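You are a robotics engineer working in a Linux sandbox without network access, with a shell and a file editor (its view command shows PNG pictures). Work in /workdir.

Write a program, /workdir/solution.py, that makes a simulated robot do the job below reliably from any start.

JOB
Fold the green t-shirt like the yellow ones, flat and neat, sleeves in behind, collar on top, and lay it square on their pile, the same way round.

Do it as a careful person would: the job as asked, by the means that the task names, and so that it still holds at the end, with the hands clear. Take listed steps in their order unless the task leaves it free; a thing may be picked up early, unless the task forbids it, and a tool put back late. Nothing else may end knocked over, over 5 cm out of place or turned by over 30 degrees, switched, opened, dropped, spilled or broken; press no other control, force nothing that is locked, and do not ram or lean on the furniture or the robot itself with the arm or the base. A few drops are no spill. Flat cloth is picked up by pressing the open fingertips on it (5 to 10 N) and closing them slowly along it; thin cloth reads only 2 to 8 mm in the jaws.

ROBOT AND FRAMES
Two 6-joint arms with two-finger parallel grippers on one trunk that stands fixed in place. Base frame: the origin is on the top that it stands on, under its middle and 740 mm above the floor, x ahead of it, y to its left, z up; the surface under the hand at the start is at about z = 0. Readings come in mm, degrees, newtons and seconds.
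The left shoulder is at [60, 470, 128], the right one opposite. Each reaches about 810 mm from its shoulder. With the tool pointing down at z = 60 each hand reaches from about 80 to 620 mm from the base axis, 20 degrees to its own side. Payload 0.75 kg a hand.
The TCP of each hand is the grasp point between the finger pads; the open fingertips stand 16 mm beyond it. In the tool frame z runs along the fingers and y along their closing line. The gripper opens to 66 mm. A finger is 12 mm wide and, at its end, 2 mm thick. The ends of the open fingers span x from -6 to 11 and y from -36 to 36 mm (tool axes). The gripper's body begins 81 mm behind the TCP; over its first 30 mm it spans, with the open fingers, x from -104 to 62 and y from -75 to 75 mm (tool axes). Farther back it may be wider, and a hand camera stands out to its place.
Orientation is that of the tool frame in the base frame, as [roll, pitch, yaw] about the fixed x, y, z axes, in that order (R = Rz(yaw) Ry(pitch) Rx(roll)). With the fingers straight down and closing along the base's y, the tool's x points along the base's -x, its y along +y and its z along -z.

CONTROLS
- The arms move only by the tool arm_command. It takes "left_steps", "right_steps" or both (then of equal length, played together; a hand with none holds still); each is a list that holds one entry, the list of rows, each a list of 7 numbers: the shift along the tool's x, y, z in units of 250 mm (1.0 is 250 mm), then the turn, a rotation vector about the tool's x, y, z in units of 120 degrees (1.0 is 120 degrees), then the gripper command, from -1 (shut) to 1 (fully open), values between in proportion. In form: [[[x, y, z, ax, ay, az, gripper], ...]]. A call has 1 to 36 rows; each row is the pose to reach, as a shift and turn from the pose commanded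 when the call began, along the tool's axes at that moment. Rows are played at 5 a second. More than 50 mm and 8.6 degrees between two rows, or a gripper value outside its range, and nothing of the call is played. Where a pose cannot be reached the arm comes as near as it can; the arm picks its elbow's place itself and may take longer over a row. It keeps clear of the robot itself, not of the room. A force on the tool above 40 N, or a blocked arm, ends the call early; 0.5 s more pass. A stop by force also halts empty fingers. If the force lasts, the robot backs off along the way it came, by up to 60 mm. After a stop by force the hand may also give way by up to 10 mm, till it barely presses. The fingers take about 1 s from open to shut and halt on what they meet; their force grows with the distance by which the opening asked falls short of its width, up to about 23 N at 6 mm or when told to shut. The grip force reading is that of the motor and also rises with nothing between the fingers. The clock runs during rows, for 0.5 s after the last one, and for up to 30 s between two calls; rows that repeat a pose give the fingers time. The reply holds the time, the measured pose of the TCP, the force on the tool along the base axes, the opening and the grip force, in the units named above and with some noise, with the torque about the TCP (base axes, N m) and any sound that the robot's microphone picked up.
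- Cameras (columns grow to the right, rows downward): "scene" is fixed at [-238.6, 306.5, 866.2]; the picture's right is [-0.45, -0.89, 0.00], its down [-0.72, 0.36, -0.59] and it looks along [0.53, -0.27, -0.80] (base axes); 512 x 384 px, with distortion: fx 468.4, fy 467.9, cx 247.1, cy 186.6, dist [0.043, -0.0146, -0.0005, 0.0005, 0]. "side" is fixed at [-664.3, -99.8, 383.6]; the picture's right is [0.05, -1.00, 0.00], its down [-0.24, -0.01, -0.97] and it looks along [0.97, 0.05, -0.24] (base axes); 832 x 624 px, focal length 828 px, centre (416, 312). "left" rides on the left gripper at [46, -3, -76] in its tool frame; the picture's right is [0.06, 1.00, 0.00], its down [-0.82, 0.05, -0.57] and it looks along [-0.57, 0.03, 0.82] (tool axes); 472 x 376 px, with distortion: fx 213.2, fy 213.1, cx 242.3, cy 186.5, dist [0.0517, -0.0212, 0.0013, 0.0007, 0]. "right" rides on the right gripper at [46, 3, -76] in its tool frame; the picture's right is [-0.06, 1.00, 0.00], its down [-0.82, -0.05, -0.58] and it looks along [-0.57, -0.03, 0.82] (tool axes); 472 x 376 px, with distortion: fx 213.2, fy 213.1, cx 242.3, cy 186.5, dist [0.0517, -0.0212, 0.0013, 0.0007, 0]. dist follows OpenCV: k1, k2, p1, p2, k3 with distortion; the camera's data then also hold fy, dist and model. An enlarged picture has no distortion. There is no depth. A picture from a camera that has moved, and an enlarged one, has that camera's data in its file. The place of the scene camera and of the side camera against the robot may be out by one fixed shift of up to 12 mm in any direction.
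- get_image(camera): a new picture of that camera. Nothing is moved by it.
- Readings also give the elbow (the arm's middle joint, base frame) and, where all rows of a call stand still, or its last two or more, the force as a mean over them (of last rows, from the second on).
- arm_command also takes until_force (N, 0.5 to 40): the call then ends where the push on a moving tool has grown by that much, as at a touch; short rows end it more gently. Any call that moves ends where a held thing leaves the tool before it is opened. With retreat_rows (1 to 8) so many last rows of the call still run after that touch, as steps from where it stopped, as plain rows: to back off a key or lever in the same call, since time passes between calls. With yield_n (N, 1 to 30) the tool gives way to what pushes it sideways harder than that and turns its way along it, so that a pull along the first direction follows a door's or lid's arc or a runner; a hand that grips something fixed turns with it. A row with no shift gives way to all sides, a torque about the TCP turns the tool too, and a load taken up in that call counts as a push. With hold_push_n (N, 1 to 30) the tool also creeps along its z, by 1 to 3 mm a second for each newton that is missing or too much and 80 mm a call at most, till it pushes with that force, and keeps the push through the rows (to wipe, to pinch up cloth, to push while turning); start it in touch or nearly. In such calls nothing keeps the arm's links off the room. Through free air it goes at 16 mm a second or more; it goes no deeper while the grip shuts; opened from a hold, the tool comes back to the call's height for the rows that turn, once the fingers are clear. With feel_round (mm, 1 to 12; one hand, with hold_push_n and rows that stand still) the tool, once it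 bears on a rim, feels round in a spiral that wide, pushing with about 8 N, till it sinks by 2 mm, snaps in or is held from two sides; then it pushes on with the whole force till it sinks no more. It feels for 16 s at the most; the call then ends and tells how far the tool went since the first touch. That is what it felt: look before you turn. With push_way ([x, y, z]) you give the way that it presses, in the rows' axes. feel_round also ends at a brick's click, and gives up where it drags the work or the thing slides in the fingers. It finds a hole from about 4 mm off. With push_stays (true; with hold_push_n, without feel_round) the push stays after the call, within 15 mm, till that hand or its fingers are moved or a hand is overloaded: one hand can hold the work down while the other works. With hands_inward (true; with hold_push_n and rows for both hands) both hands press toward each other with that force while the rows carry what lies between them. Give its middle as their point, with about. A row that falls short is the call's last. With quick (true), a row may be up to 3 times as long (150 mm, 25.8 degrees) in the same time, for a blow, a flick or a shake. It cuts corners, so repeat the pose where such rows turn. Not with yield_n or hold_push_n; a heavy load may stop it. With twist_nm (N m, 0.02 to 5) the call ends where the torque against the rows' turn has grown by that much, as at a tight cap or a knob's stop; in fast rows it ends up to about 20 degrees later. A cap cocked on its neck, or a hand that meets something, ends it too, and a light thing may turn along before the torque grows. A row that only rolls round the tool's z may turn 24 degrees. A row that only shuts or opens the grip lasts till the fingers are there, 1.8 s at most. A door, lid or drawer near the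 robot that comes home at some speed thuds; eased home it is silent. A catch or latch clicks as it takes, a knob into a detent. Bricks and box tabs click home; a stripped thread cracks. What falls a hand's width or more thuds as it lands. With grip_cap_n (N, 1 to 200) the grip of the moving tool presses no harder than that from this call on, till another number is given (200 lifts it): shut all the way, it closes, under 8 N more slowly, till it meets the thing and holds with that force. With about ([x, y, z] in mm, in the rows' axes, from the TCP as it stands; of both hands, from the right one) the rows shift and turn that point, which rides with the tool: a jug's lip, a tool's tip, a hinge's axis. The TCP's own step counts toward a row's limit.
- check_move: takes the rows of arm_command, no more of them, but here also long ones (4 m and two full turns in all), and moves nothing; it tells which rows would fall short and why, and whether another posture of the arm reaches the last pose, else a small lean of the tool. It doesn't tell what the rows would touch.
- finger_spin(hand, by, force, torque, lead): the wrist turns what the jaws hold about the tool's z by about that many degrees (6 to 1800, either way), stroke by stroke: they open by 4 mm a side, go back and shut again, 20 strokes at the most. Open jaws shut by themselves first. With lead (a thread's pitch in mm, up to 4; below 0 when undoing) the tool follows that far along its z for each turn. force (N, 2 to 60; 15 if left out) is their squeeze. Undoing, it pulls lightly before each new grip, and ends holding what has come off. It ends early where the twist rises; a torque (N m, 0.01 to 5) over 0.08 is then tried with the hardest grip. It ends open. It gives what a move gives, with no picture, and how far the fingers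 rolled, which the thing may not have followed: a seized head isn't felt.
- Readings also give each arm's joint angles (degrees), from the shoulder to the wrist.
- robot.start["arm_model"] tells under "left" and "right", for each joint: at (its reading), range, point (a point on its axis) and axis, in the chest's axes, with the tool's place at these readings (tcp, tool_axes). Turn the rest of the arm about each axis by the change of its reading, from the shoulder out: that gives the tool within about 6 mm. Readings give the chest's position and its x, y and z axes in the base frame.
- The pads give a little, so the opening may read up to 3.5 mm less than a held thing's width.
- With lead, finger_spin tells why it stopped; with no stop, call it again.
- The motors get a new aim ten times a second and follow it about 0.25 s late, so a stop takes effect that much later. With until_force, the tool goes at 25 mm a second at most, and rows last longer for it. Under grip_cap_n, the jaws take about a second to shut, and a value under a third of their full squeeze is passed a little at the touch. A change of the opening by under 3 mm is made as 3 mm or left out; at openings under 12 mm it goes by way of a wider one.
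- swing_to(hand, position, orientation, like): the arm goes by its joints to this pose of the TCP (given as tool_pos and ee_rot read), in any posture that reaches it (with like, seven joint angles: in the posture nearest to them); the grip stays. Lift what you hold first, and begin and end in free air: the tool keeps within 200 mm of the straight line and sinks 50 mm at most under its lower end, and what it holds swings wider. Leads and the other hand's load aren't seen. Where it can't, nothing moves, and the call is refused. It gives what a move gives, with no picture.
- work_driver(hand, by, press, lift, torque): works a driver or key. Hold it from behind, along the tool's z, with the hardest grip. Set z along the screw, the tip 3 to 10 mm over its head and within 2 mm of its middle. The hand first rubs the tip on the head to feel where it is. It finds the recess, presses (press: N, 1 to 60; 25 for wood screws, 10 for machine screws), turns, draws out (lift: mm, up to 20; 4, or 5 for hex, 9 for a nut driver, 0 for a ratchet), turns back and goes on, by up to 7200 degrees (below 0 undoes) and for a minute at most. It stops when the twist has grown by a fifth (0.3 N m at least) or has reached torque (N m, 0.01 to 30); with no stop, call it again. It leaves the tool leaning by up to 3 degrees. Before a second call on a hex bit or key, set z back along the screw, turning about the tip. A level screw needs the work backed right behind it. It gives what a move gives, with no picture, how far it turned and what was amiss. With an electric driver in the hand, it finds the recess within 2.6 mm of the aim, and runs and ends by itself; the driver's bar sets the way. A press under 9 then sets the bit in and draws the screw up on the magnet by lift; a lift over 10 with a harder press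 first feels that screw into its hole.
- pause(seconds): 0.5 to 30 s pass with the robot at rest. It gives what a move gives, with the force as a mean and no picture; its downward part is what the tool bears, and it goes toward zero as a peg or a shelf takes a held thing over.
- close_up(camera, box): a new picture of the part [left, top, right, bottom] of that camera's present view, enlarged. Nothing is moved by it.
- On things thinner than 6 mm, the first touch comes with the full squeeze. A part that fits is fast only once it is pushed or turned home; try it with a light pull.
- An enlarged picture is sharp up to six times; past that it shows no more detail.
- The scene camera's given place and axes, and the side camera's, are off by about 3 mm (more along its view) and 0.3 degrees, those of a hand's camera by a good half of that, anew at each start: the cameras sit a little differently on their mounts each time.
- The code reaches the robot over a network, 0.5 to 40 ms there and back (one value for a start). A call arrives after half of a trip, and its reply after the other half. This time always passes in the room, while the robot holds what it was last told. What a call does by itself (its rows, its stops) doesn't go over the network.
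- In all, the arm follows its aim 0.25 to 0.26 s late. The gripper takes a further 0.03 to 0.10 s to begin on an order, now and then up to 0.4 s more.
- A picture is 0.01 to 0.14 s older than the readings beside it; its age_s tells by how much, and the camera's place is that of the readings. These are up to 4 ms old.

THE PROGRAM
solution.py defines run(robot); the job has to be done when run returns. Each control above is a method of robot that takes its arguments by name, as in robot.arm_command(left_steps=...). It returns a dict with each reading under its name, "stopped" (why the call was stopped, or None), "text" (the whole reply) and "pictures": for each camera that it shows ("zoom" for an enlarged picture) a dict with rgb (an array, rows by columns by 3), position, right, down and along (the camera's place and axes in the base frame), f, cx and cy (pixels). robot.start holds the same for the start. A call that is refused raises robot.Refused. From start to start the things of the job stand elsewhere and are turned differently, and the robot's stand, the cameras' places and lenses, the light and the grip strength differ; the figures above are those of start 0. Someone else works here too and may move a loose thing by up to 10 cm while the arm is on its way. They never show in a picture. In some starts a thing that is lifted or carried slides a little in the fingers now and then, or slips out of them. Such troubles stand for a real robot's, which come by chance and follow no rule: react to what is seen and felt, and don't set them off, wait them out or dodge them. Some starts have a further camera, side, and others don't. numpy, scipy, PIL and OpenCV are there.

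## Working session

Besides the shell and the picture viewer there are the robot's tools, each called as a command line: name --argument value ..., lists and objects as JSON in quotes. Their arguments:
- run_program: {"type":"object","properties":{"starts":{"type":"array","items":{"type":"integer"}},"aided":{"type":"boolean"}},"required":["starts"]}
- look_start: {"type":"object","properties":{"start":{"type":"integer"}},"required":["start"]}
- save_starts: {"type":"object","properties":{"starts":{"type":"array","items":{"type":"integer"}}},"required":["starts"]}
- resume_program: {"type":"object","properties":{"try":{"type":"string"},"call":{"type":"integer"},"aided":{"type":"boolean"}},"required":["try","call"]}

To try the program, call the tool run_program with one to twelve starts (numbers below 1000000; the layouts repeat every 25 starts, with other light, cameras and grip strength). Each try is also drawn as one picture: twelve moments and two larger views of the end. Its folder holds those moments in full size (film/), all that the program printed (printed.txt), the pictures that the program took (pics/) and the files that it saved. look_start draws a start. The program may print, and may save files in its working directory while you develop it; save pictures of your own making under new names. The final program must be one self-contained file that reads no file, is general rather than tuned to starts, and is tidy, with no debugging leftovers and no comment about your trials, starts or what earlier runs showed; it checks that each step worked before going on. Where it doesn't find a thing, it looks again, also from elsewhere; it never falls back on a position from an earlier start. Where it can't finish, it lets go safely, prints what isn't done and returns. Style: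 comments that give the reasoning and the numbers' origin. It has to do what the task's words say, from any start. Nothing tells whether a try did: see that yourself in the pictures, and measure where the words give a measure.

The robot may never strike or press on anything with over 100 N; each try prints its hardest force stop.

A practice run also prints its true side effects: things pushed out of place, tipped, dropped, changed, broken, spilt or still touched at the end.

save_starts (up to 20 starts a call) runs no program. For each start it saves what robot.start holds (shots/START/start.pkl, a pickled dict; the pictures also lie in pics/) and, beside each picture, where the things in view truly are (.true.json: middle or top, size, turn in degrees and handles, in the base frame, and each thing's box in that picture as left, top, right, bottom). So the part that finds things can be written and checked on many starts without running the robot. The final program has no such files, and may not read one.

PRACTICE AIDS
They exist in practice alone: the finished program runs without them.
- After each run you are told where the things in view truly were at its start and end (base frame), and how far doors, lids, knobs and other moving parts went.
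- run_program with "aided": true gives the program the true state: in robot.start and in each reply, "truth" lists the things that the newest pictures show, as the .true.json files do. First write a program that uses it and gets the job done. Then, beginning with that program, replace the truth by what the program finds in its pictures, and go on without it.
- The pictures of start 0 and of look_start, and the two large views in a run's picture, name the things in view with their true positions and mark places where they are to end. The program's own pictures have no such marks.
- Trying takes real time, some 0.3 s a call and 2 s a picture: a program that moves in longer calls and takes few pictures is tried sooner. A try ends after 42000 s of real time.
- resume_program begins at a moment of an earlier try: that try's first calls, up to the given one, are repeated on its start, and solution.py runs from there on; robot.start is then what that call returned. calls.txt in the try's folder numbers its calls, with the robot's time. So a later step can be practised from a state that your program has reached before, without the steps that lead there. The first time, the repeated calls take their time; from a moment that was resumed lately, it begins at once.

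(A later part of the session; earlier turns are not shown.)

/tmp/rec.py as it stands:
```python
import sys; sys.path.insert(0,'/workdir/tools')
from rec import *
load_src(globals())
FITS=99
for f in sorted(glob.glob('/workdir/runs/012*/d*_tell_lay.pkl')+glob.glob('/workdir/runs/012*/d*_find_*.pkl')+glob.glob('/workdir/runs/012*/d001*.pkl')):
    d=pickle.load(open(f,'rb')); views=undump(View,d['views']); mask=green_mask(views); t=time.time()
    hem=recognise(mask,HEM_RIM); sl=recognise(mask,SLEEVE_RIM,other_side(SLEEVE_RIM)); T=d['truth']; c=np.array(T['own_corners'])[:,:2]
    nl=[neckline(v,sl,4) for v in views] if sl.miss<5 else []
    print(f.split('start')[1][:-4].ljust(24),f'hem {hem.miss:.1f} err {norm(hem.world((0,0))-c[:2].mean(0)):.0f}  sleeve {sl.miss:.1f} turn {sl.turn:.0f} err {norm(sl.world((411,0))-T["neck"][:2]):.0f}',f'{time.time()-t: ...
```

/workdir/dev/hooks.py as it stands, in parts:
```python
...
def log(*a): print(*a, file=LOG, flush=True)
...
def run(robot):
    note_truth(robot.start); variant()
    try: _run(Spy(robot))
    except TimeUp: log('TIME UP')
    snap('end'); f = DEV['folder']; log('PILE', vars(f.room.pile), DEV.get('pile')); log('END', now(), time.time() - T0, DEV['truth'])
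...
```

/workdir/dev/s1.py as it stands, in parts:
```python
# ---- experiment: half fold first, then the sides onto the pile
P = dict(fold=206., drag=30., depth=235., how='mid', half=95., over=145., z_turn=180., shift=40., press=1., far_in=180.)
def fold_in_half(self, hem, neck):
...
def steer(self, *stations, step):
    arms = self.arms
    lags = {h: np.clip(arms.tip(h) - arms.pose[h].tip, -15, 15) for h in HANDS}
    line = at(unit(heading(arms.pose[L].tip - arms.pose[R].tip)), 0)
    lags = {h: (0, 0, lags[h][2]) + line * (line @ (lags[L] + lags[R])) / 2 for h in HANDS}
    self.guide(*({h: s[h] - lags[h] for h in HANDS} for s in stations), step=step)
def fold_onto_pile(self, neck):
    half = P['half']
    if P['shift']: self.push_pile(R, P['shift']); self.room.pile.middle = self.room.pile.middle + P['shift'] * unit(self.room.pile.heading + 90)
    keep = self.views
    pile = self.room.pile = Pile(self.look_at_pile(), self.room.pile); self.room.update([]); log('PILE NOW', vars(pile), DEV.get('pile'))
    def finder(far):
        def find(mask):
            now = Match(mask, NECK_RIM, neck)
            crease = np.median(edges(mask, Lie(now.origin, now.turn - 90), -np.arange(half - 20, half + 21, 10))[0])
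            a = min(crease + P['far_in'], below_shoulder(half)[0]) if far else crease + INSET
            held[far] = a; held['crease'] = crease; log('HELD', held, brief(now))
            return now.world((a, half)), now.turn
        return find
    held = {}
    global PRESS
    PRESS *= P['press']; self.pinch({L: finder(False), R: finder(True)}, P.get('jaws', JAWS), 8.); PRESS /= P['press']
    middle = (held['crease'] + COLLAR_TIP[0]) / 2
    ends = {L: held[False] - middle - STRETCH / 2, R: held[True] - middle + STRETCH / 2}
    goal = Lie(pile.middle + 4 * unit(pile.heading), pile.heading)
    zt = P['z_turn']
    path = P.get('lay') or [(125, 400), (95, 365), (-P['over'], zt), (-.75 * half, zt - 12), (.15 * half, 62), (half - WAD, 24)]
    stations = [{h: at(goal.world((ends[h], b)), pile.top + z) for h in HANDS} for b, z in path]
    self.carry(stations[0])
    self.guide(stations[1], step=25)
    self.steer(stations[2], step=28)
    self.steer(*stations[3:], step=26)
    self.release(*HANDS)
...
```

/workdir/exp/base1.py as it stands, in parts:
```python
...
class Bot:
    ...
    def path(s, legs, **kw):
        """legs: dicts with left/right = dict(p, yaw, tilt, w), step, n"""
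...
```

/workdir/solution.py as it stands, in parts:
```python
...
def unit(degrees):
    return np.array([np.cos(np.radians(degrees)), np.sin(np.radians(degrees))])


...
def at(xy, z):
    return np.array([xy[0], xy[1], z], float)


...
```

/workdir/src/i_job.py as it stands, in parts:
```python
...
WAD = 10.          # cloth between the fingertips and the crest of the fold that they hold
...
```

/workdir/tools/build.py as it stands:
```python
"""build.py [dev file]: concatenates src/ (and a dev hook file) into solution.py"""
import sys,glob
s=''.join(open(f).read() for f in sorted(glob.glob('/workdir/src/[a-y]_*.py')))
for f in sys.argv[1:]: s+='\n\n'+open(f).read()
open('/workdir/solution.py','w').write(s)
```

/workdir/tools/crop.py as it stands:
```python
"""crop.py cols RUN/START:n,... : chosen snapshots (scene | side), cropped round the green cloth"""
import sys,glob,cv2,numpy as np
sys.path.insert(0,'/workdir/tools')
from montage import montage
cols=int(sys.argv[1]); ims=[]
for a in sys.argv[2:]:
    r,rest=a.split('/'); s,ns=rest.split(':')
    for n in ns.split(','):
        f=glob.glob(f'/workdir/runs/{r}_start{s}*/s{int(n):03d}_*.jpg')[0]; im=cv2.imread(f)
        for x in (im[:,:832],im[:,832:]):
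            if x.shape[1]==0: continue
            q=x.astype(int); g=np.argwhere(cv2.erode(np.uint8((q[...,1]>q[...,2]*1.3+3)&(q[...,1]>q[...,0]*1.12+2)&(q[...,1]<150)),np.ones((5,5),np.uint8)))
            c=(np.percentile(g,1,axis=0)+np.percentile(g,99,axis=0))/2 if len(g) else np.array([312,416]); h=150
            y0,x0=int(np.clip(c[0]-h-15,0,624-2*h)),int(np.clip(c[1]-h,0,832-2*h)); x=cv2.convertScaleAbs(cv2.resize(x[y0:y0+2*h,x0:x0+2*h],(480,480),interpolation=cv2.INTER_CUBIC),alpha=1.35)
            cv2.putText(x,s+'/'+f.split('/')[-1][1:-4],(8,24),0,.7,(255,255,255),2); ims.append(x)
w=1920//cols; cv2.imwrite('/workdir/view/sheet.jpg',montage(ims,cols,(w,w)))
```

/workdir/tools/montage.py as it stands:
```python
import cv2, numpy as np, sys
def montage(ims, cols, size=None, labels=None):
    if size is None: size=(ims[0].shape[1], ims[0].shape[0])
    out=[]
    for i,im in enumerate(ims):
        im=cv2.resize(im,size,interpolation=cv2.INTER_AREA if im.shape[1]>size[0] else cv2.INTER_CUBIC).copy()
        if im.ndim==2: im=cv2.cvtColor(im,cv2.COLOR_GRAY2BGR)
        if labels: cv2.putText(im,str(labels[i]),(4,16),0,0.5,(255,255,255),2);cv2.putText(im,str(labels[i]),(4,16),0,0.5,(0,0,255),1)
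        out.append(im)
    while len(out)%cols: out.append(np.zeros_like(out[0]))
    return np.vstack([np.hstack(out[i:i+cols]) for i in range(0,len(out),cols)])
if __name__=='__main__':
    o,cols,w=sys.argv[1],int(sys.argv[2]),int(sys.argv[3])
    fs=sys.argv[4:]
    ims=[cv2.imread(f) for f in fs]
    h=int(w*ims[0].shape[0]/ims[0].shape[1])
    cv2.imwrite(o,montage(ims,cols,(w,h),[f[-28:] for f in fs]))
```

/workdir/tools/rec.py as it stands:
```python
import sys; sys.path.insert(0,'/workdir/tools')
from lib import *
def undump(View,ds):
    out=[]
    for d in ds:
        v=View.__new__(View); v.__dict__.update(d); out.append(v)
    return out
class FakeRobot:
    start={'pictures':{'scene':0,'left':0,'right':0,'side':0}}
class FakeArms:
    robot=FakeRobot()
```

```bash
cd /workdir && python3 - <<'E'
s=open('dev/s1.py').read()
s=s.replace("half=95., over=145., z_turn=180., shift=40.","half=95., over=110., z_turn=195., shift=0.")
s=s.replace("[(125, 400), (95, 365), (-P['over'], zt), (-.75 * half, zt - 12), (.15 * half, 62), (half - WAD, 24)]","[(105, 400), (78, 360), (-P['over'], zt), (-.75 * half, 168), (.15 * half, 72), (half - WAD, 24)]")
open('dev/s1.py','w').write(s)
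E
python3 tools/build.py dev/hooks.py dev/s1.py && KIN=1 python3 tools/sim.py 9 0 2>&1 | tail; grep -n "> fold_onto_pile" -A200 /tmp/sim/0_start9/log.txt | cut -c1-230 | grep -v SNAP
```

```text
the left hand cannot reach [  64. -343.  232.]
9 0 robot s 155 real 36 extent on pile [-114.  111.] [295. 452.] neck [163. 210.] hems [[276.0, 285.0], [17.0, 111.0]]
162:> fold_onto_pile (Lie([121. 307.],-60.1,m2.1)) t=135 real=34
163-  > look_at_pile () t=135 real=34
164-    #131 t=136.9 rows 8 real 0 r [ 131. -306.  318.] w 66 g 0 Fz 0 
165-    #133 t=138.4 rows 5 real 0 r [ 171. -214.  318.] w 66 g 0 Fz 0 
166-    #135 t=140.5 rows 8 real 0 r [ 380. -300.  346.] w 66 g 0 Fz 0 
167-  < look_at_pile (View,View,View)
168-PILE NOW {'top': np.float64(37.0), 'heading': -4.0856170654296875, 'middle': array([ 166., -240.]), 'length': np.float64(221.40656143016508), 'width': np.float64(182.93315437546298)} None
169-  > pinch ({left:fn,right:fn},30.0,8.0) t=141 real=35
170-HELD {False: np.float64(229.0), 'crease': np.float64(215.0)} Lie([121. 307.],-60.1,m2.1)
171-HELD {False: np.float64(229.0), 'crease': np.float64(215.0), True: np.float64(389.51)} Lie([121. 307.],-60.1,m2.1)
172-    #137 t=145.6 rows 23 real 0 l [307. 174. 146.] w 66 g 0 Fz 0 r [408.  -2. 146.] w 66 g 0 Fz 0 
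173-HELD {False: np.float64(225.0), 'crease': np.float64(211.0), True: np.float64(389.51)} Lie([125. 309.],-60.7,m2.0)
174-HELD {False: np.float64(225.0), 'crease': np.float64(211.0), True: np.float64(389.51)} Lie([125. 309.],-60.7,m2.0)
175-    > nip ({left:P([318. 159.   0.],y-61,l[ 5. -9.]),right:P([398.  15.   0.],y-61,l[-5.  9.])},5.0,16) t=146 real=37
176-      #140 t=146.9 rows 4 real 0 l [317. 161.  32.] w 30 g 0 Fz 0 r [400.  13.  32.] w 30 g 0 Fz 0 
177-      #141 t=147.8 rows 2 real 0 l [317. 161.  19.] w 30 g 0 Fz 0 r [400.  13.  19.] w 30 g 0 Fz 0 
178-      #142 t=149.9 rows 6 real 0 l [317. 161.  54.] w 3.0 g 0 Fz 0 r [400.  13.  51.] w 3.0 g 0 Fz 0 
180-      POSES {left:P([318. 159.  38.],y-61,l[ 5. -9.]),right:P([398.  15.  36.],y-61,l[-5.  9.])} TIPS [318. 159.  38.] [398.  15.  36.]
181-  > carry ({left:[  80. -128.  437.],right:[ 256. -141.  437.]}) t=150 real=37
182-    > guide ({left:[289. 137. 178.],right:[390.  -7. 176.]},{left:[225.  67. 337.],right:[358. -48. 337.]},{left:[143. -36. 417.],right:[ 307. -100.  417.]},{left:[  80. -128.  437.],right:[ 256. -141.  437.]}) t=150 real=37
183-      #144 t=154.4 rows 20 real 0 l [  79. -114.  445.] w 3.0 g 0 Fz 0 r [ 252. -148.  451.] w 3.0 g 0 Fz 0 
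185-      POSES {left:P([  80. -128.  437.],y-4,l[  2. -60.]),right:P([ 256. -141.  437.],y-4,l[15. 26.])} TIPS [  80. -128.  437.] [ 256. -141.  437.]
186-  > guide ({left:[  78. -155.  397.],right:[ 254. -168.  397.]}) t=154 real=37
187-    #146 t=155.5 rows 3 real 0 l [  77. -141.  405.] w 3.0 g 0 Fz 0 r [ 252. -171.  412.] w 3.0 g 0 Fz 0 
189-    POSES {left:P([  78. -155.  397.],y-4,l[  2. -60.]),right:P([ 254. -168.  397.],y-4,l[ 8. 13.])} TIPS [  78. -155.  397.] [ 254. -168.  397.]
190-  > steer ({left:[  64. -343.  232.],right:[ 240. -355.  232.]}) t=155 real=37
191-    > guide ({left:[  64. -343.  232.],right:[ 240. -355.  232.]}) t=155 real=37
192-      SETBACK the left hand cannot reach [  64. -343.  232.]
193-FAILED the left hand cannot reach [  64. -343.  232.]
195-PILE {'top': np.float64(37.0), 'heading': -4.0856170654296875, 'middle': array([ 166., -240.]), 'length': np.float64(221.40656143016508), 'width': np.float64(182.93315437546298)} None
196-END 155.49999999999974 37.64021563529968 {'name': 'green', 'centre': array([275.,  36.,   2.]), 'own_corners': array([[ 461.,   26.,    2.],
197-       [ 191., -130.,    2.],
198-       [  62.,  -89.,    2.],
199-       [ 490.,  158.,    2.]]), 'neck': array([343., -41.,   2.]), 'top_z': 2}
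```

```bash
cd /workdir && python3 - <<'E'
s=open('dev/s1.py').read()
s=s.replace("""    self.steer(stations[2], step=28)
""","""    for less in range(0, 90, 6):
        with contextlib.suppress(Blocked):
            self.steer({h: p + at(less * unit(goal.turn + 90), 0) for h, p in stations[2].items()}, step=28); log('OVER', -path[2][0] - less); break
""")
open('dev/s1.py','w').write(s)
E
python3 tools/build.py dev/hooks.py dev/s1.py && KIN=1 python3 tools/sim.py 9 0 2>&1 | tail; grep -n "> steer" -A200 /tmp/sim/0_start9/log.txt | cut -c1-230 | grep -v SNAP | tail -32
echo "STATE = '/workdir/runs/016_start609/state125_fold_sides.pkl'" > dev/cfg.py; python3 tools/build.py dev/hooks.py dev/s1.py dev/cfg.py
python3 - <<'E'
import importlib.util,os,pickle
os.makedirs('/tmp/t_start609',exist_ok=True); os.chdir('/tmp/t_start609')
sp=importlib.util.spec_from_file_location('sol','/workdir/solution.py');M=importlib.util.module_from_spec(sp);sp.loader.exec_module(M)
class Stop(Exception): pass
class Rb:
    start={'pictures':{}}; Refused=Exception
    def arm_command(s,**k): print({q:len(v[0]) if q.endswith('steps') else v for q,v in k.items()}); raise Stop
try: M.run(Rb())
except Stop: print(open('log.txt').read())
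E
```

```text
9 0 robot s 172 real 42 extent on pile [-114.  111.] [295. 452.] neck [163. 210.] hems [[276.0, 285.0], [17.0, 111.0]]
190:  > steer ({left:[  64. -343.  232.],right:[ 240. -355.  232.]}) t=155 real=40
191-    > guide ({left:[  64. -343.  232.],right:[ 240. -355.  232.]}) t=155 real=40
192-      SETBACK the left hand cannot reach [  64. -343.  232.]
193:  > steer ({left:[  65. -337.  232.],right:[ 241. -349.  232.]}) t=155 real=40
194-    > guide ({left:[  65. -337.  232.],right:[ 241. -349.  232.]}) t=155 real=40
195-      #148 t=158.0 rows 10 real 0 l [  65. -321.  232.] w 3.0 g 0 Fz 0 r [ 237. -352.  247.] w 3.0 g 0 Fz 0 
197-      POSES {left:P([  65. -337.  232.],y-4,l[  1. -90.]),right:P([ 241. -349.  232.],y-4,l[12.  8.])} TIPS [  65. -337.  232.] [ 241. -349.  232.]
198-OVER 104.0
199:  > steer ({left:[  67. -304.  205.],right:[ 243. -317.  205.]},{left:[  73. -219.  109.],right:[ 249. -231.  109.]},{left:[  78. -148.   61.],right:[ 254. -161.   61.]}) t=158 real=41
200-    > guide ({left:[  67. -304.  205.],right:[ 243. -317.  205.]},{left:[  73. -219.  109.],right:[ 249. -231.  109.]},{left:[  78. -148.   61.],right:[ 254. -161.   61.]}) t=158 real=41
201-      #150 t=160.9 rows 12 real 0 l [  82. -141.   75.] w 3.0 g 0 Fz 0 r [ 254. -165.   76.] w 3.0 g 0 Fz 0 
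203-      POSES {left:P([  78. -148.   61.],y-4,l[-14. -26.]),right:P([ 254. -161.   61.],y-4,l[ 1. 15.])} TIPS [  78. -148.   61.] [ 254. -161.   61.]
204-  > release (left,right) t=161 real=41
205-    #152 t=162.8 rows 5 real 0 l [  89. -128.  115.] w 30 g 0 Fz 0 r [ 254. -172.  116.] w 30 g 0 Fz 0 
207-    POSES {left:P([  85. -135.  101.],y-4,l[-14. -26.]),right:P([ 254. -168.  101.],y-4,l[ 1. 15.])} TIPS [  85. -135.  101.] [ 254. -168.  101.]
208-> inspect () t=163 real=41
209-  #154 t=166.3 rows 15 real 0 l [380. 300. 346.] w 66 g 0 Fz 0 r [ 380. -300.  346.] w 66 g 0 Fz 0 
210-  > look_at_pile () t=166 real=41
211-    #155 t=168.4 rows 8 real 0 r [ 135. -306.  318.] w 66 g 0 Fz 0 
212-    #157 t=169.9 rows 5 real 0 r [ 177. -216.  318.] w 66 g 0 Fz 0 
213-    #159 t=171.8 rows 7 real 0 r [ 380. -300.  346.] w 66 g 0 Fz 0 
214-  < look_at_pile (View,View,View)
216-PILE {'top': np.float64(37.0), 'heading': -4.0856170654296875, 'middle': array([ 166., -240.]), 'length': np.float64(221.40656143016508), 'width': np.float64(182.93315437546298)} None
217-END 171.79999999999905 42.76852250099182 {'name': 'green', 'centre': array([275.,  36.,   2.]), 'own_corners': array([[ 461.,   26.,    2.],
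218-       [ 191., -130.,    2.],
219-       [  62.,  -89.,    2.],
220-       [ 490.,  158.,    2.]]), 'neck': array([343., -41.,   2.]), 'top_z': 2}
{'left_steps': 22, 'right_steps': 22, 'grip_cap_n': 20.0}
P {'fold': 206.0, 'drag': 30.0, 'depth': 235.0, 'how': 'mid', 'half': 95.0, 'over': 110.0, 'z_turn': 195.0, 'shift': 0.0, 'press': 1.0, 'far_in': 180.0}
> fold_in_half (Lie([125. 239.],-38.9,m1.4),Lie([141. 245.],-39.2,m1.7)) t=157 real=0
  > pinch ({left:fn,right:fn}) t=157 real=0
```

resume_program --try "016_start609" --call 125 --aided true

```text
start 609: the program ran to its end; ended at 232 s after 68 calls; force stops 0; side effects: none; picture: runs/017_start609/film.png
truly, at the start (base frame, mm): green t-shirt middle [164.0, 206.0, 22.0], its own corners (two of the hem, then the upper outer ends) [[165.0, 150.0, 3.0], [160.0, 212.0, 2.0], [234.0, 211.0, 1.0], [41.0, 211.0, 2.0]], the middle of its top edge [150.0, 262.0, 2.0], 22% lying open; shallow washing basket middle [450.0, 520.0, 35.0], turned -90.0 degrees; folded yellow t-shirt middle [166.0, -239.0, 31.0], turned -94.0 degrees; folded yellow t-shirt middle [164.0, -239.0, 10.0], turned -97.0 degrees
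truly, at the end (base frame, mm): green t-shirt middle [131.0, -231.0, 51.0], its own corners (two of the hem, then the upper outer ends) [[4.0, -313.0, 2.0], [52.0, -140.0, 16.0], [200.0, -206.0, 43.0], [166.0, -275.0, 60.0]], the middle of its top edge [276.0, -242.0, 58.0], 35% lying open; folded yellow t-shirt middle [166.0, -239.0, 31.0], turned -94.0 degrees; shallow washing basket middle [450.0, 520.0, 35.0], turned -90.0 degrees; folded yellow t-shirt middle [164.0, -239.0, 10.0], turned -97.0 degrees
```

```bash
cd /workdir && cut -c1-240 runs/017_start609/log.txt; ls runs/017_start609/*.jpg
```

```text
P {'fold': 206.0, 'drag': 30.0, 'depth': 235.0, 'how': 'mid', 'half': 95.0, 'over': 110.0, 'z_turn': 195.0, 'shift': 0.0, 'press': 1.0, 'far_in': 180.0}
> fold_in_half (Lie([125. 239.],-38.9,m1.4),Lie([141. 245.],-39.2,m1.7)) t=157 real=1602
  > pinch ({left:fn,right:fn}) t=157 real=1602
    #126 t=163.3 rows 22 real 22 l [388. 222. 148.] w 66.0 g 0.0 Fz 2 r [201.  -9. 141.] w 66.0 g 0.1 Fz -2 
    > nip ({left:P([383. 222.   0.],y51,l[0. 0.]),right:P([198.  -3.   0.],y51,l[0. 0.])},5.0,16) t=163 real=1629
      #129 t=166.0 rows 4 real 13 l [389. 221.  33.] w 30.2 g 0.1 Fz 3 r [202.  -8.  30.] w 30.2 g 0.0 Fz 2 
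      #130 t=167.2 rows 3 real 21 l [387. 222.  18.] w 30.4 g 0.9 Fz 12 r [202.  -5.  18.] w 30.2 g 0.0 Fz 6 
      #131 t=170.1 rows 6 real 90 l [381. 226.  35.] w 2.9 g 19.0 Fz -4 r [198. -10.  29.] w 3.6 g 20.0 Fz -4 
      SNAP 1 nip corners [[232, 356, 10], [32, 110, 5], [239, -76, 1], [460, 177, 3]] neck [450, -9, 2] open 0.88 top 32.0
      POSES {left:P([380. 222.  35.],y51,l[0. 0.]),right:P([196.  -1.  38.],y51,l[0. 0.])} TIPS [378. 228.  21.] [197.  -9.  14.]
  > lay (309.3,471.0,206.0,235.0,((435,60),(385,170),(250,190),(196.0,160)),((left,(220.0,95.0),610.0),(right,(385,95.0),610.0)),range(-60, -9, 5)) t=170 real=1758
    > carry ({left:[489. -26. 280.],right:[ 222. -180.  280.]}) t=170 real=1759
      > guide ({left:[398. 205. 121.],right:[192. -26. 123.]},{left:[424. 142. 219.],right:[199. -70. 220.]},{left:[460.  52. 268.],right:[ 210. -130.  268.]},{left:[489. -26. 280.],right:[ 222. -180.  280.]}) t=170 real=1759
        #134 t=173.9 rows 11 real 78 l [481. -21. 283.] w 2.9 g 19.1 Fz -5 r [ 222. -173.  288.] w 3.6 g 20.3 Fz 3 
        SNAP 3 carry corners [[482, -12, 66], [217, -169, 66], [188, -168, 133], [523, -11, 133]] neck [375, -120, 69] open 0.15 top 282.0
        POSES {left:P([489. -26. 280.],y30,l[ 29. -34.]),right:P([ 222. -180.  280.],y30,l[0. 0.])} TIPS [489. -24. 272.] [ 224. -174.  272.]
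    > guide ({left:[357. 204.  15.],right:[89. 49. 15.]}) t=174 real=1840
      #137 t=177.1 rows 12 real 71 l [355. 204.  24.] w 2.9 g 18.8 Fz -0 r [101.  47.  25.] w 3.4 g 18.1 Fz 0 
      SNAP 4 fold_in_half corners [[449, 35, 2], [174, -100, 2], [120, -44, 1], [473, 117, 1]] neck [334, -47, 2] open 0.53 top 27.0
      POSES {left:P([357. 204.  15.],y30,l[ 11. -10.]),right:P([89. 49. 15.],y30,l[-13.  -7.])} TIPS [357. 205.   9.] [96. 46.  9.]
    > release (left,right) t=177 real=1916
      #140 t=179.1 rows 5 real 33 l [347. 212.  57.] w 29.9 g 0.2 Fz -4 r [98. 55. 58.] w 30.4 g 0.0 Fz -1 
      SNAP 5 release corners [[448, 35, 2], [173, -99, 2], [119, -42, 1], [473, 117, 1]] neck [332, -47, 2] open 0.53 top 27.0
      POSES {left:P([350. 207.  55.],y30,l[ 11. -10.]),right:P([91. 57. 55.],y30,l[-13.  -7.])} TIPS [348. 212.  42.] [92. 53. 42.]
  < lay Lie([120. 305.],-60.0,m0.0)
  > find_half (Lie([120. 305.],-60.0,m0.0)) t=179 real=1951
    #143 t=183.7 rows 20 real 8 l [384. 299. 344.] w 64.5 g 0.1 Fz -7 r [ 378. -299.  346.] w 66.0 g 0.0 Fz -8 
    #147 t=185.3 rows 5 real 3 l [389. 242. 352.] w 64.5 g 0.1 Fz 7 r [ 384. -244.  360.] w 66.0 g 0.1 Fz 6 
    #150 t=187.4 rows 8 real 4 l [270.  52. 291.] w 64.5 g 0.1 Fz -7 
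  < find_half Lie([129. 314.],-60.8,m1.0)
< fold_in_half Lie([129. 314.],-60.8,m1.0)
> fold_onto_pile (Lie([129. 314.],-60.8,m1.0)) t=187 real=1970
  > look_at_pile () t=187 real=1970
    #152 t=190.1 rows 8 real 4 r [ 132. -301.  316.] w 66.0 g 0.1 Fz 3 
    #154 t=191.6 rows 5 real 2 r [ 170. -216.  316.] w 66.0 g 0.0 Fz -4 
    #156 t=193.6 rows 7 real 3 r [ 379. -300.  344.] w 66.0 g 0.0 Fz -6 
  < look_at_pile (View,View,View)
PILE NOW {'top': np.float64(35.0), 'heading': -3.1798324584960938, 'middle': array([ 162., -240.]), 'length': np.float64(218.72934755540615), 'width': np.float64(180.57623603495892)} {'name': 'folded yellow t-shirt', 'centre': [166.0, -239.
  > pinch ({left:fn,right:fn},30.0,8.0) t=194 real=1984
HELD {False: np.float64(214.0), 'crease': np.float64(200.0)} Lie([129. 314.],-60.8,m1.0)
HELD {False: np.float64(214.0), 'crease': np.float64(200.0), True: np.float64(380.0)} Lie([129. 314.],-60.8,m1.0)
    #158 t=197.2 rows 10 real 6 l [299. 207. 135.] w 64.5 g 0.1 Fz 1 r [425. -13. 145.] w 66.0 g 0.0 Fz -4 
HELD {False: np.float64(214.0), 'crease': np.float64(200.0), True: np.float64(380.0)} Lie([120. 306.],-58.9,m2.3)
HELD {False: np.float64(214.0), 'crease': np.float64(200.0), True: np.float64(380.0)} Lie([120. 306.],-58.9,m2.3)
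    > nip ({left:P([312. 172.   0.],y-59,l[ 5. -9.]),right:P([398.  29.   0.],y-59,l[-5.  9.])},5.0,16) t=197 real=1993
      #161 t=203.8 rows 26 real 14 l [316. 172.  34.] w 31.5 g 0.2 Fz 2 r [405.  23.  32.] w 29.9 g 0.0 Fz 2 
      #162 t=205.0 rows 3 real 22 l [314. 170.  20.] w 28.3 g 0.1 Fz 16 r [405.  23.  21.] w 30.2 g 0.5 Fz 14 
      #163 t=207.9 rows 6 real 69 l [306. 176.  40.] w 2.1 g 19.0 Fz -4 r [399.  24.  48.] w 3.6 g 19.3 Fz -1 
      SNAP 7 nip corners [[443, 37, 2], [186, -96, 2], [119, -40, 1], [463, 126, 1]] neck [347, -41, 10] open 0.5 top 43.0
      POSES {left:P([307. 171.  38.],y-59,l[ 5. -9.]),right:P([394.  31.  38.],y-59,l[-5.  9.])} TIPS [306. 176.  25.] [396.  29.  33.]
  > carry ({left:[  68. -130.  435.],right:[ 246. -139.  435.]}) t=208 real=2102
    > guide ({left:[277. 148. 177.],right:[385.   7. 177.]},{left:[214.  75. 336.],right:[352. -37. 336.]},{left:[131. -34. 415.],right:[299. -94. 415.]},{left:[  68. -130.  435.],right:[ 246. -139.  435.]}) t=208 real=2102
      #166 t=213.1 rows 20 real 89 l [  66. -123.  434.] w 2.1 g 18.9 Fz -9 r [ 244. -137.  439.] w 3.4 g 18.5 Fz 4 
      SNAP 9 carry corners [[43, -165, 217], [69, -89, 94], [214, -164, 105], [179, -95, 298]] neck [277, -167, 358] open 0.17 top 441.0
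      POSES {left:P([  68. -130.  435.],y-4,l[  1. -60.]),right:P([ 246. -139.  435.],y-4,l[15. 26.])} TIPS [  69. -133.  424.] [ 248. -131.  427.]
  > guide ({left:[  67. -157.  395.],right:[ 244. -166.  395.]}) t=213 real=2195
    #169 t=214.3 rows 3 real 17 l [  64. -147.  399.] w 2.1 g 19.1 Fz 5 r [ 238. -168.  413.] w 3.4 g 18.7 Fz 1 
    SNAP 10 fold_onto_pile corners [[43, -196, 185], [73, -125, 59], [217, -212, 76], [180, -133, 263]] neck [270, -202, 331] open 0.17 top 413.0
    POSES {left:P([  67. -157.  395.],y-4,l[  1. -60.]),right:P([ 244. -166.  395.],y-4,l[ 8. 13.])} TIPS [  68. -158.  390.] [ 241. -164.  399.]
  > steer ({left:[  56. -344.  230.],right:[ 234. -354.  230.]}) t=214 real=2215
    > guide ({left:[  58. -344.  235.],right:[ 235. -354.  226.]}) t=214 real=2215
      SETBACK the left hand cannot reach [  58. -344.  235.]
  > steer ({left:[  57. -338.  230.],right:[ 234. -348.  230.]}) t=214 real=2215
    > guide ({left:[  58. -338.  235.],right:[ 236. -348.  226.]}) t=214 real=2215
      #172 t=217.1 rows 10 real 46 l [  49. -323.  218.] w 2.1 g 18.8 Fz -0 r [ 230. -346.  241.] w 3.4 g 17.8 Fz 3 
      SNAP 11 steer corners [[26, -325, 7], [52, -142, 18], [199, -206, 43], [169, -288, 103]] neck [272, -359, 158] open 0.33 top 242.0
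      POSES {left:P([  58. -338.  235.],y-4,l[ -0. -90.]),right:P([ 236. -348.  226.],y-4,l[12.  9.])} TIPS [  62. -339.  217.] [ 236. -346.  226.]
OVER 104.0
  > steer ({left:[  58. -306.  203.],right:[ 236. -315.  203.]},{left:[  63. -220.  107.],right:[ 241. -230.  107.]},{left:[  67. -150.   59.],right:[ 245. -159.   59.]}) t=217 real=2265
    > guide ({left:[  56. -305.  218.],right:[ 234. -315.  203.]},{left:[  61. -220.  122.],right:[ 239. -230.  107.]},{left:[  65. -149.   74.],right:[ 242. -159.   59.]}) t=217 real=2265
      #175 t=220.2 rows 12 real 54 l [  70. -142.   57.] w 2.1 g 19.1 Fz -1 r [ 244. -169.   73.] w 3.4 g 18.4 Fz 0 
      SNAP 12 steer corners [[5, -312, 8], [52, -140, 15], [200, -206, 43], [166, -275, 61]] neck [277, -241, 63] open 0.34 top 93.0
      POSES {left:P([  65. -149.   74.],y-4,l[-15. -26.]),right:P([ 242. -159.   59.],y-4,l[ 0. 15.])} TIPS [  69. -147.   47.] [ 243. -165.   58.]
  > release (left,right) t=220 real=2322
    #178 t=222.2 rows 5 real 30 l [  72. -132.   92.] w 30.2 g 0.1 Fz -3 r [ 239. -168.  102.] w 30.4 g 0.0 Fz -4 
    SNAP 13 release corners [[4, -313, 2], [52, -140, 16], [200, -206, 43], [166, -275, 60]] neck [276, -242, 58] open 0.35 top 93.0
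    POSES {left:P([  70. -139.  114.],y-4,l[-15. -26.]),right:P([ 240. -161.   99.],y-4,l[ 0. 15.])} TIPS [  70. -136.   81.] [ 239. -164.   86.]
> inspect () t=222 real=2355
  #181 t=225.8 rows 15 real 7 l [384. 298. 344.] w 66.0 g 0.1 Fz -7 r [ 378. -299.  346.] w 66.0 g 0.1 Fz -6 
  > look_at_pile () t=226 real=2362
    #182 t=227.9 rows 8 real 5 r [ 131. -301.  315.] w 66.0 g 0.2 Fz 4 
    #184 t=229.4 rows 5 real 4 r [ 169. -217.  315.] w 66.0 g 0.0 Fz -4 
    #186 t=231.6 rows 8 real 5 r [ 378. -298.  347.] w 66.0 g 0.0 Fz -8 
  < look_at_pile (View,View,View)
SNAP 15 end corners [[4, -313, 2], [52, -140, 16], [200, -206, 43], [166, -275, 60]] neck [276, -242, 58] open 0.35 top 93.0
PILE {'top': np.float64(35.0), 'heading': -3.1798324584960938, 'middle': array([ 162., -240.]), 'length': np.float64(218.72934755540615), 'width': np.float64(180.57623603495892)} {'name': 'folded yellow t-shirt', 'centre': [166.0, -239.0, 3
END 231.6 2388.3045592308044 {'name': 'green t-shirt', 'centre': [131.0, -231.0, 51.0], 'corners': [[271.0, -320.0, 65.0], [263.0, -158.0, 59.0], [59.0, -98.0, 8.0], [-24.0, -295.0, 16.0]], 'top_z': 93.0, 'own_corners': [[4.0, -313.0, 2.0],
runs/017_start609/s001_nip.jpg
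runs/017_start609/s003_carry.jpg
runs/017_start609/s004_fold_in_half.jpg
runs/017_start609/s005_release.jpg
runs/017_start609/s007_nip.jpg
runs/017_start609/s009_carry.jpg
runs/017_start609/s010_fold_onto_pile.jpg
runs/017_start609/s011_steer.jpg
runs/017_start609/s012_steer.jpg
runs/017_start609/s013_release.jpg
runs/017_start609/s015_end.jpg
runs/017_start609/zoom_scene.jpg
runs/017_start609/zoom_side.jpg
```

```bash
cd /workdir && python3 tools/crop.py 4 017/609:3,5,7,9,11,15 && cat tools/top.py | head -30
```

```text
"""top.py out cols files...: fused top views of dumps, with the true corners."""
import sys; sys.path.insert(0,'/workdir/tools')
from rec import *
import os
load_src(globals())
from montage import montage
def ortho(views,xs,ys,z=4,power=3):
    grid=plane(xs,ys,z); tot=0; W=1e-30
    for v in views:
        rgb,seen=v.sample(grid); b=rgb.max(-1); robot=(b<30)|((b<110)&(saturation(rgb)<.3))|(rgb[...,2]>rgb[...,1]); seen&=~(robot&(greenness(rgb)<.5))
        ray=grid-np.float32(v.pos); f2=(ray*ray).sum(-1); w=seen*np.float64(v.focal[0]**2*ray[...,2]**4/f2**3)**power; tot=tot+w[...,None]*rgb; W=W+w
    return np.uint8(np.clip(tot/W[...,None]*1.25,0,255))
def draw(f,res=1.3,box=eval(os.environ.get("BOX","(20,700,-400,420)"))):
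    d=pickle.load(open(f,'rb')); views=[v for v in undump(View,d["views"]) if not os.environ.get("NOSCENE") or v.camera!="scene"]; xs,ys=np.arange(box[1],box[0],-res),np.arange(box[3],box[2],-res)
    im=ortho(views,xs,ys)[...,::-1].copy(); px=lambda p:tuple(np.int32([(box[3]-p[1])/res,(box[1]-p[0])/res]).tolist())
    t=d['truth']
    if t:
        for i,c in enumerate(t['own_corners']+[t['neck']]): cv2.circle(im,px(c),3,(0,0,255),-1); cv2.putText(im,'0123n'[i],px(np.add(c[:2],(0,-6))),0,.6,(255,255,255),2)
    cv2.putText(im,f.split('start')[-1][:-4],(5,22),0,.7,(255,255,255),2); return im
if __name__=='__main__':
    ims=[draw(f) for f in sys.argv[3:]]; c=int(sys.argv[2]); w=min(1900//c,900); cv2.imwrite(sys.argv[1],montage(ims,c,(w,w*ims[0].shape[0]//ims[0].shape[1])))
```

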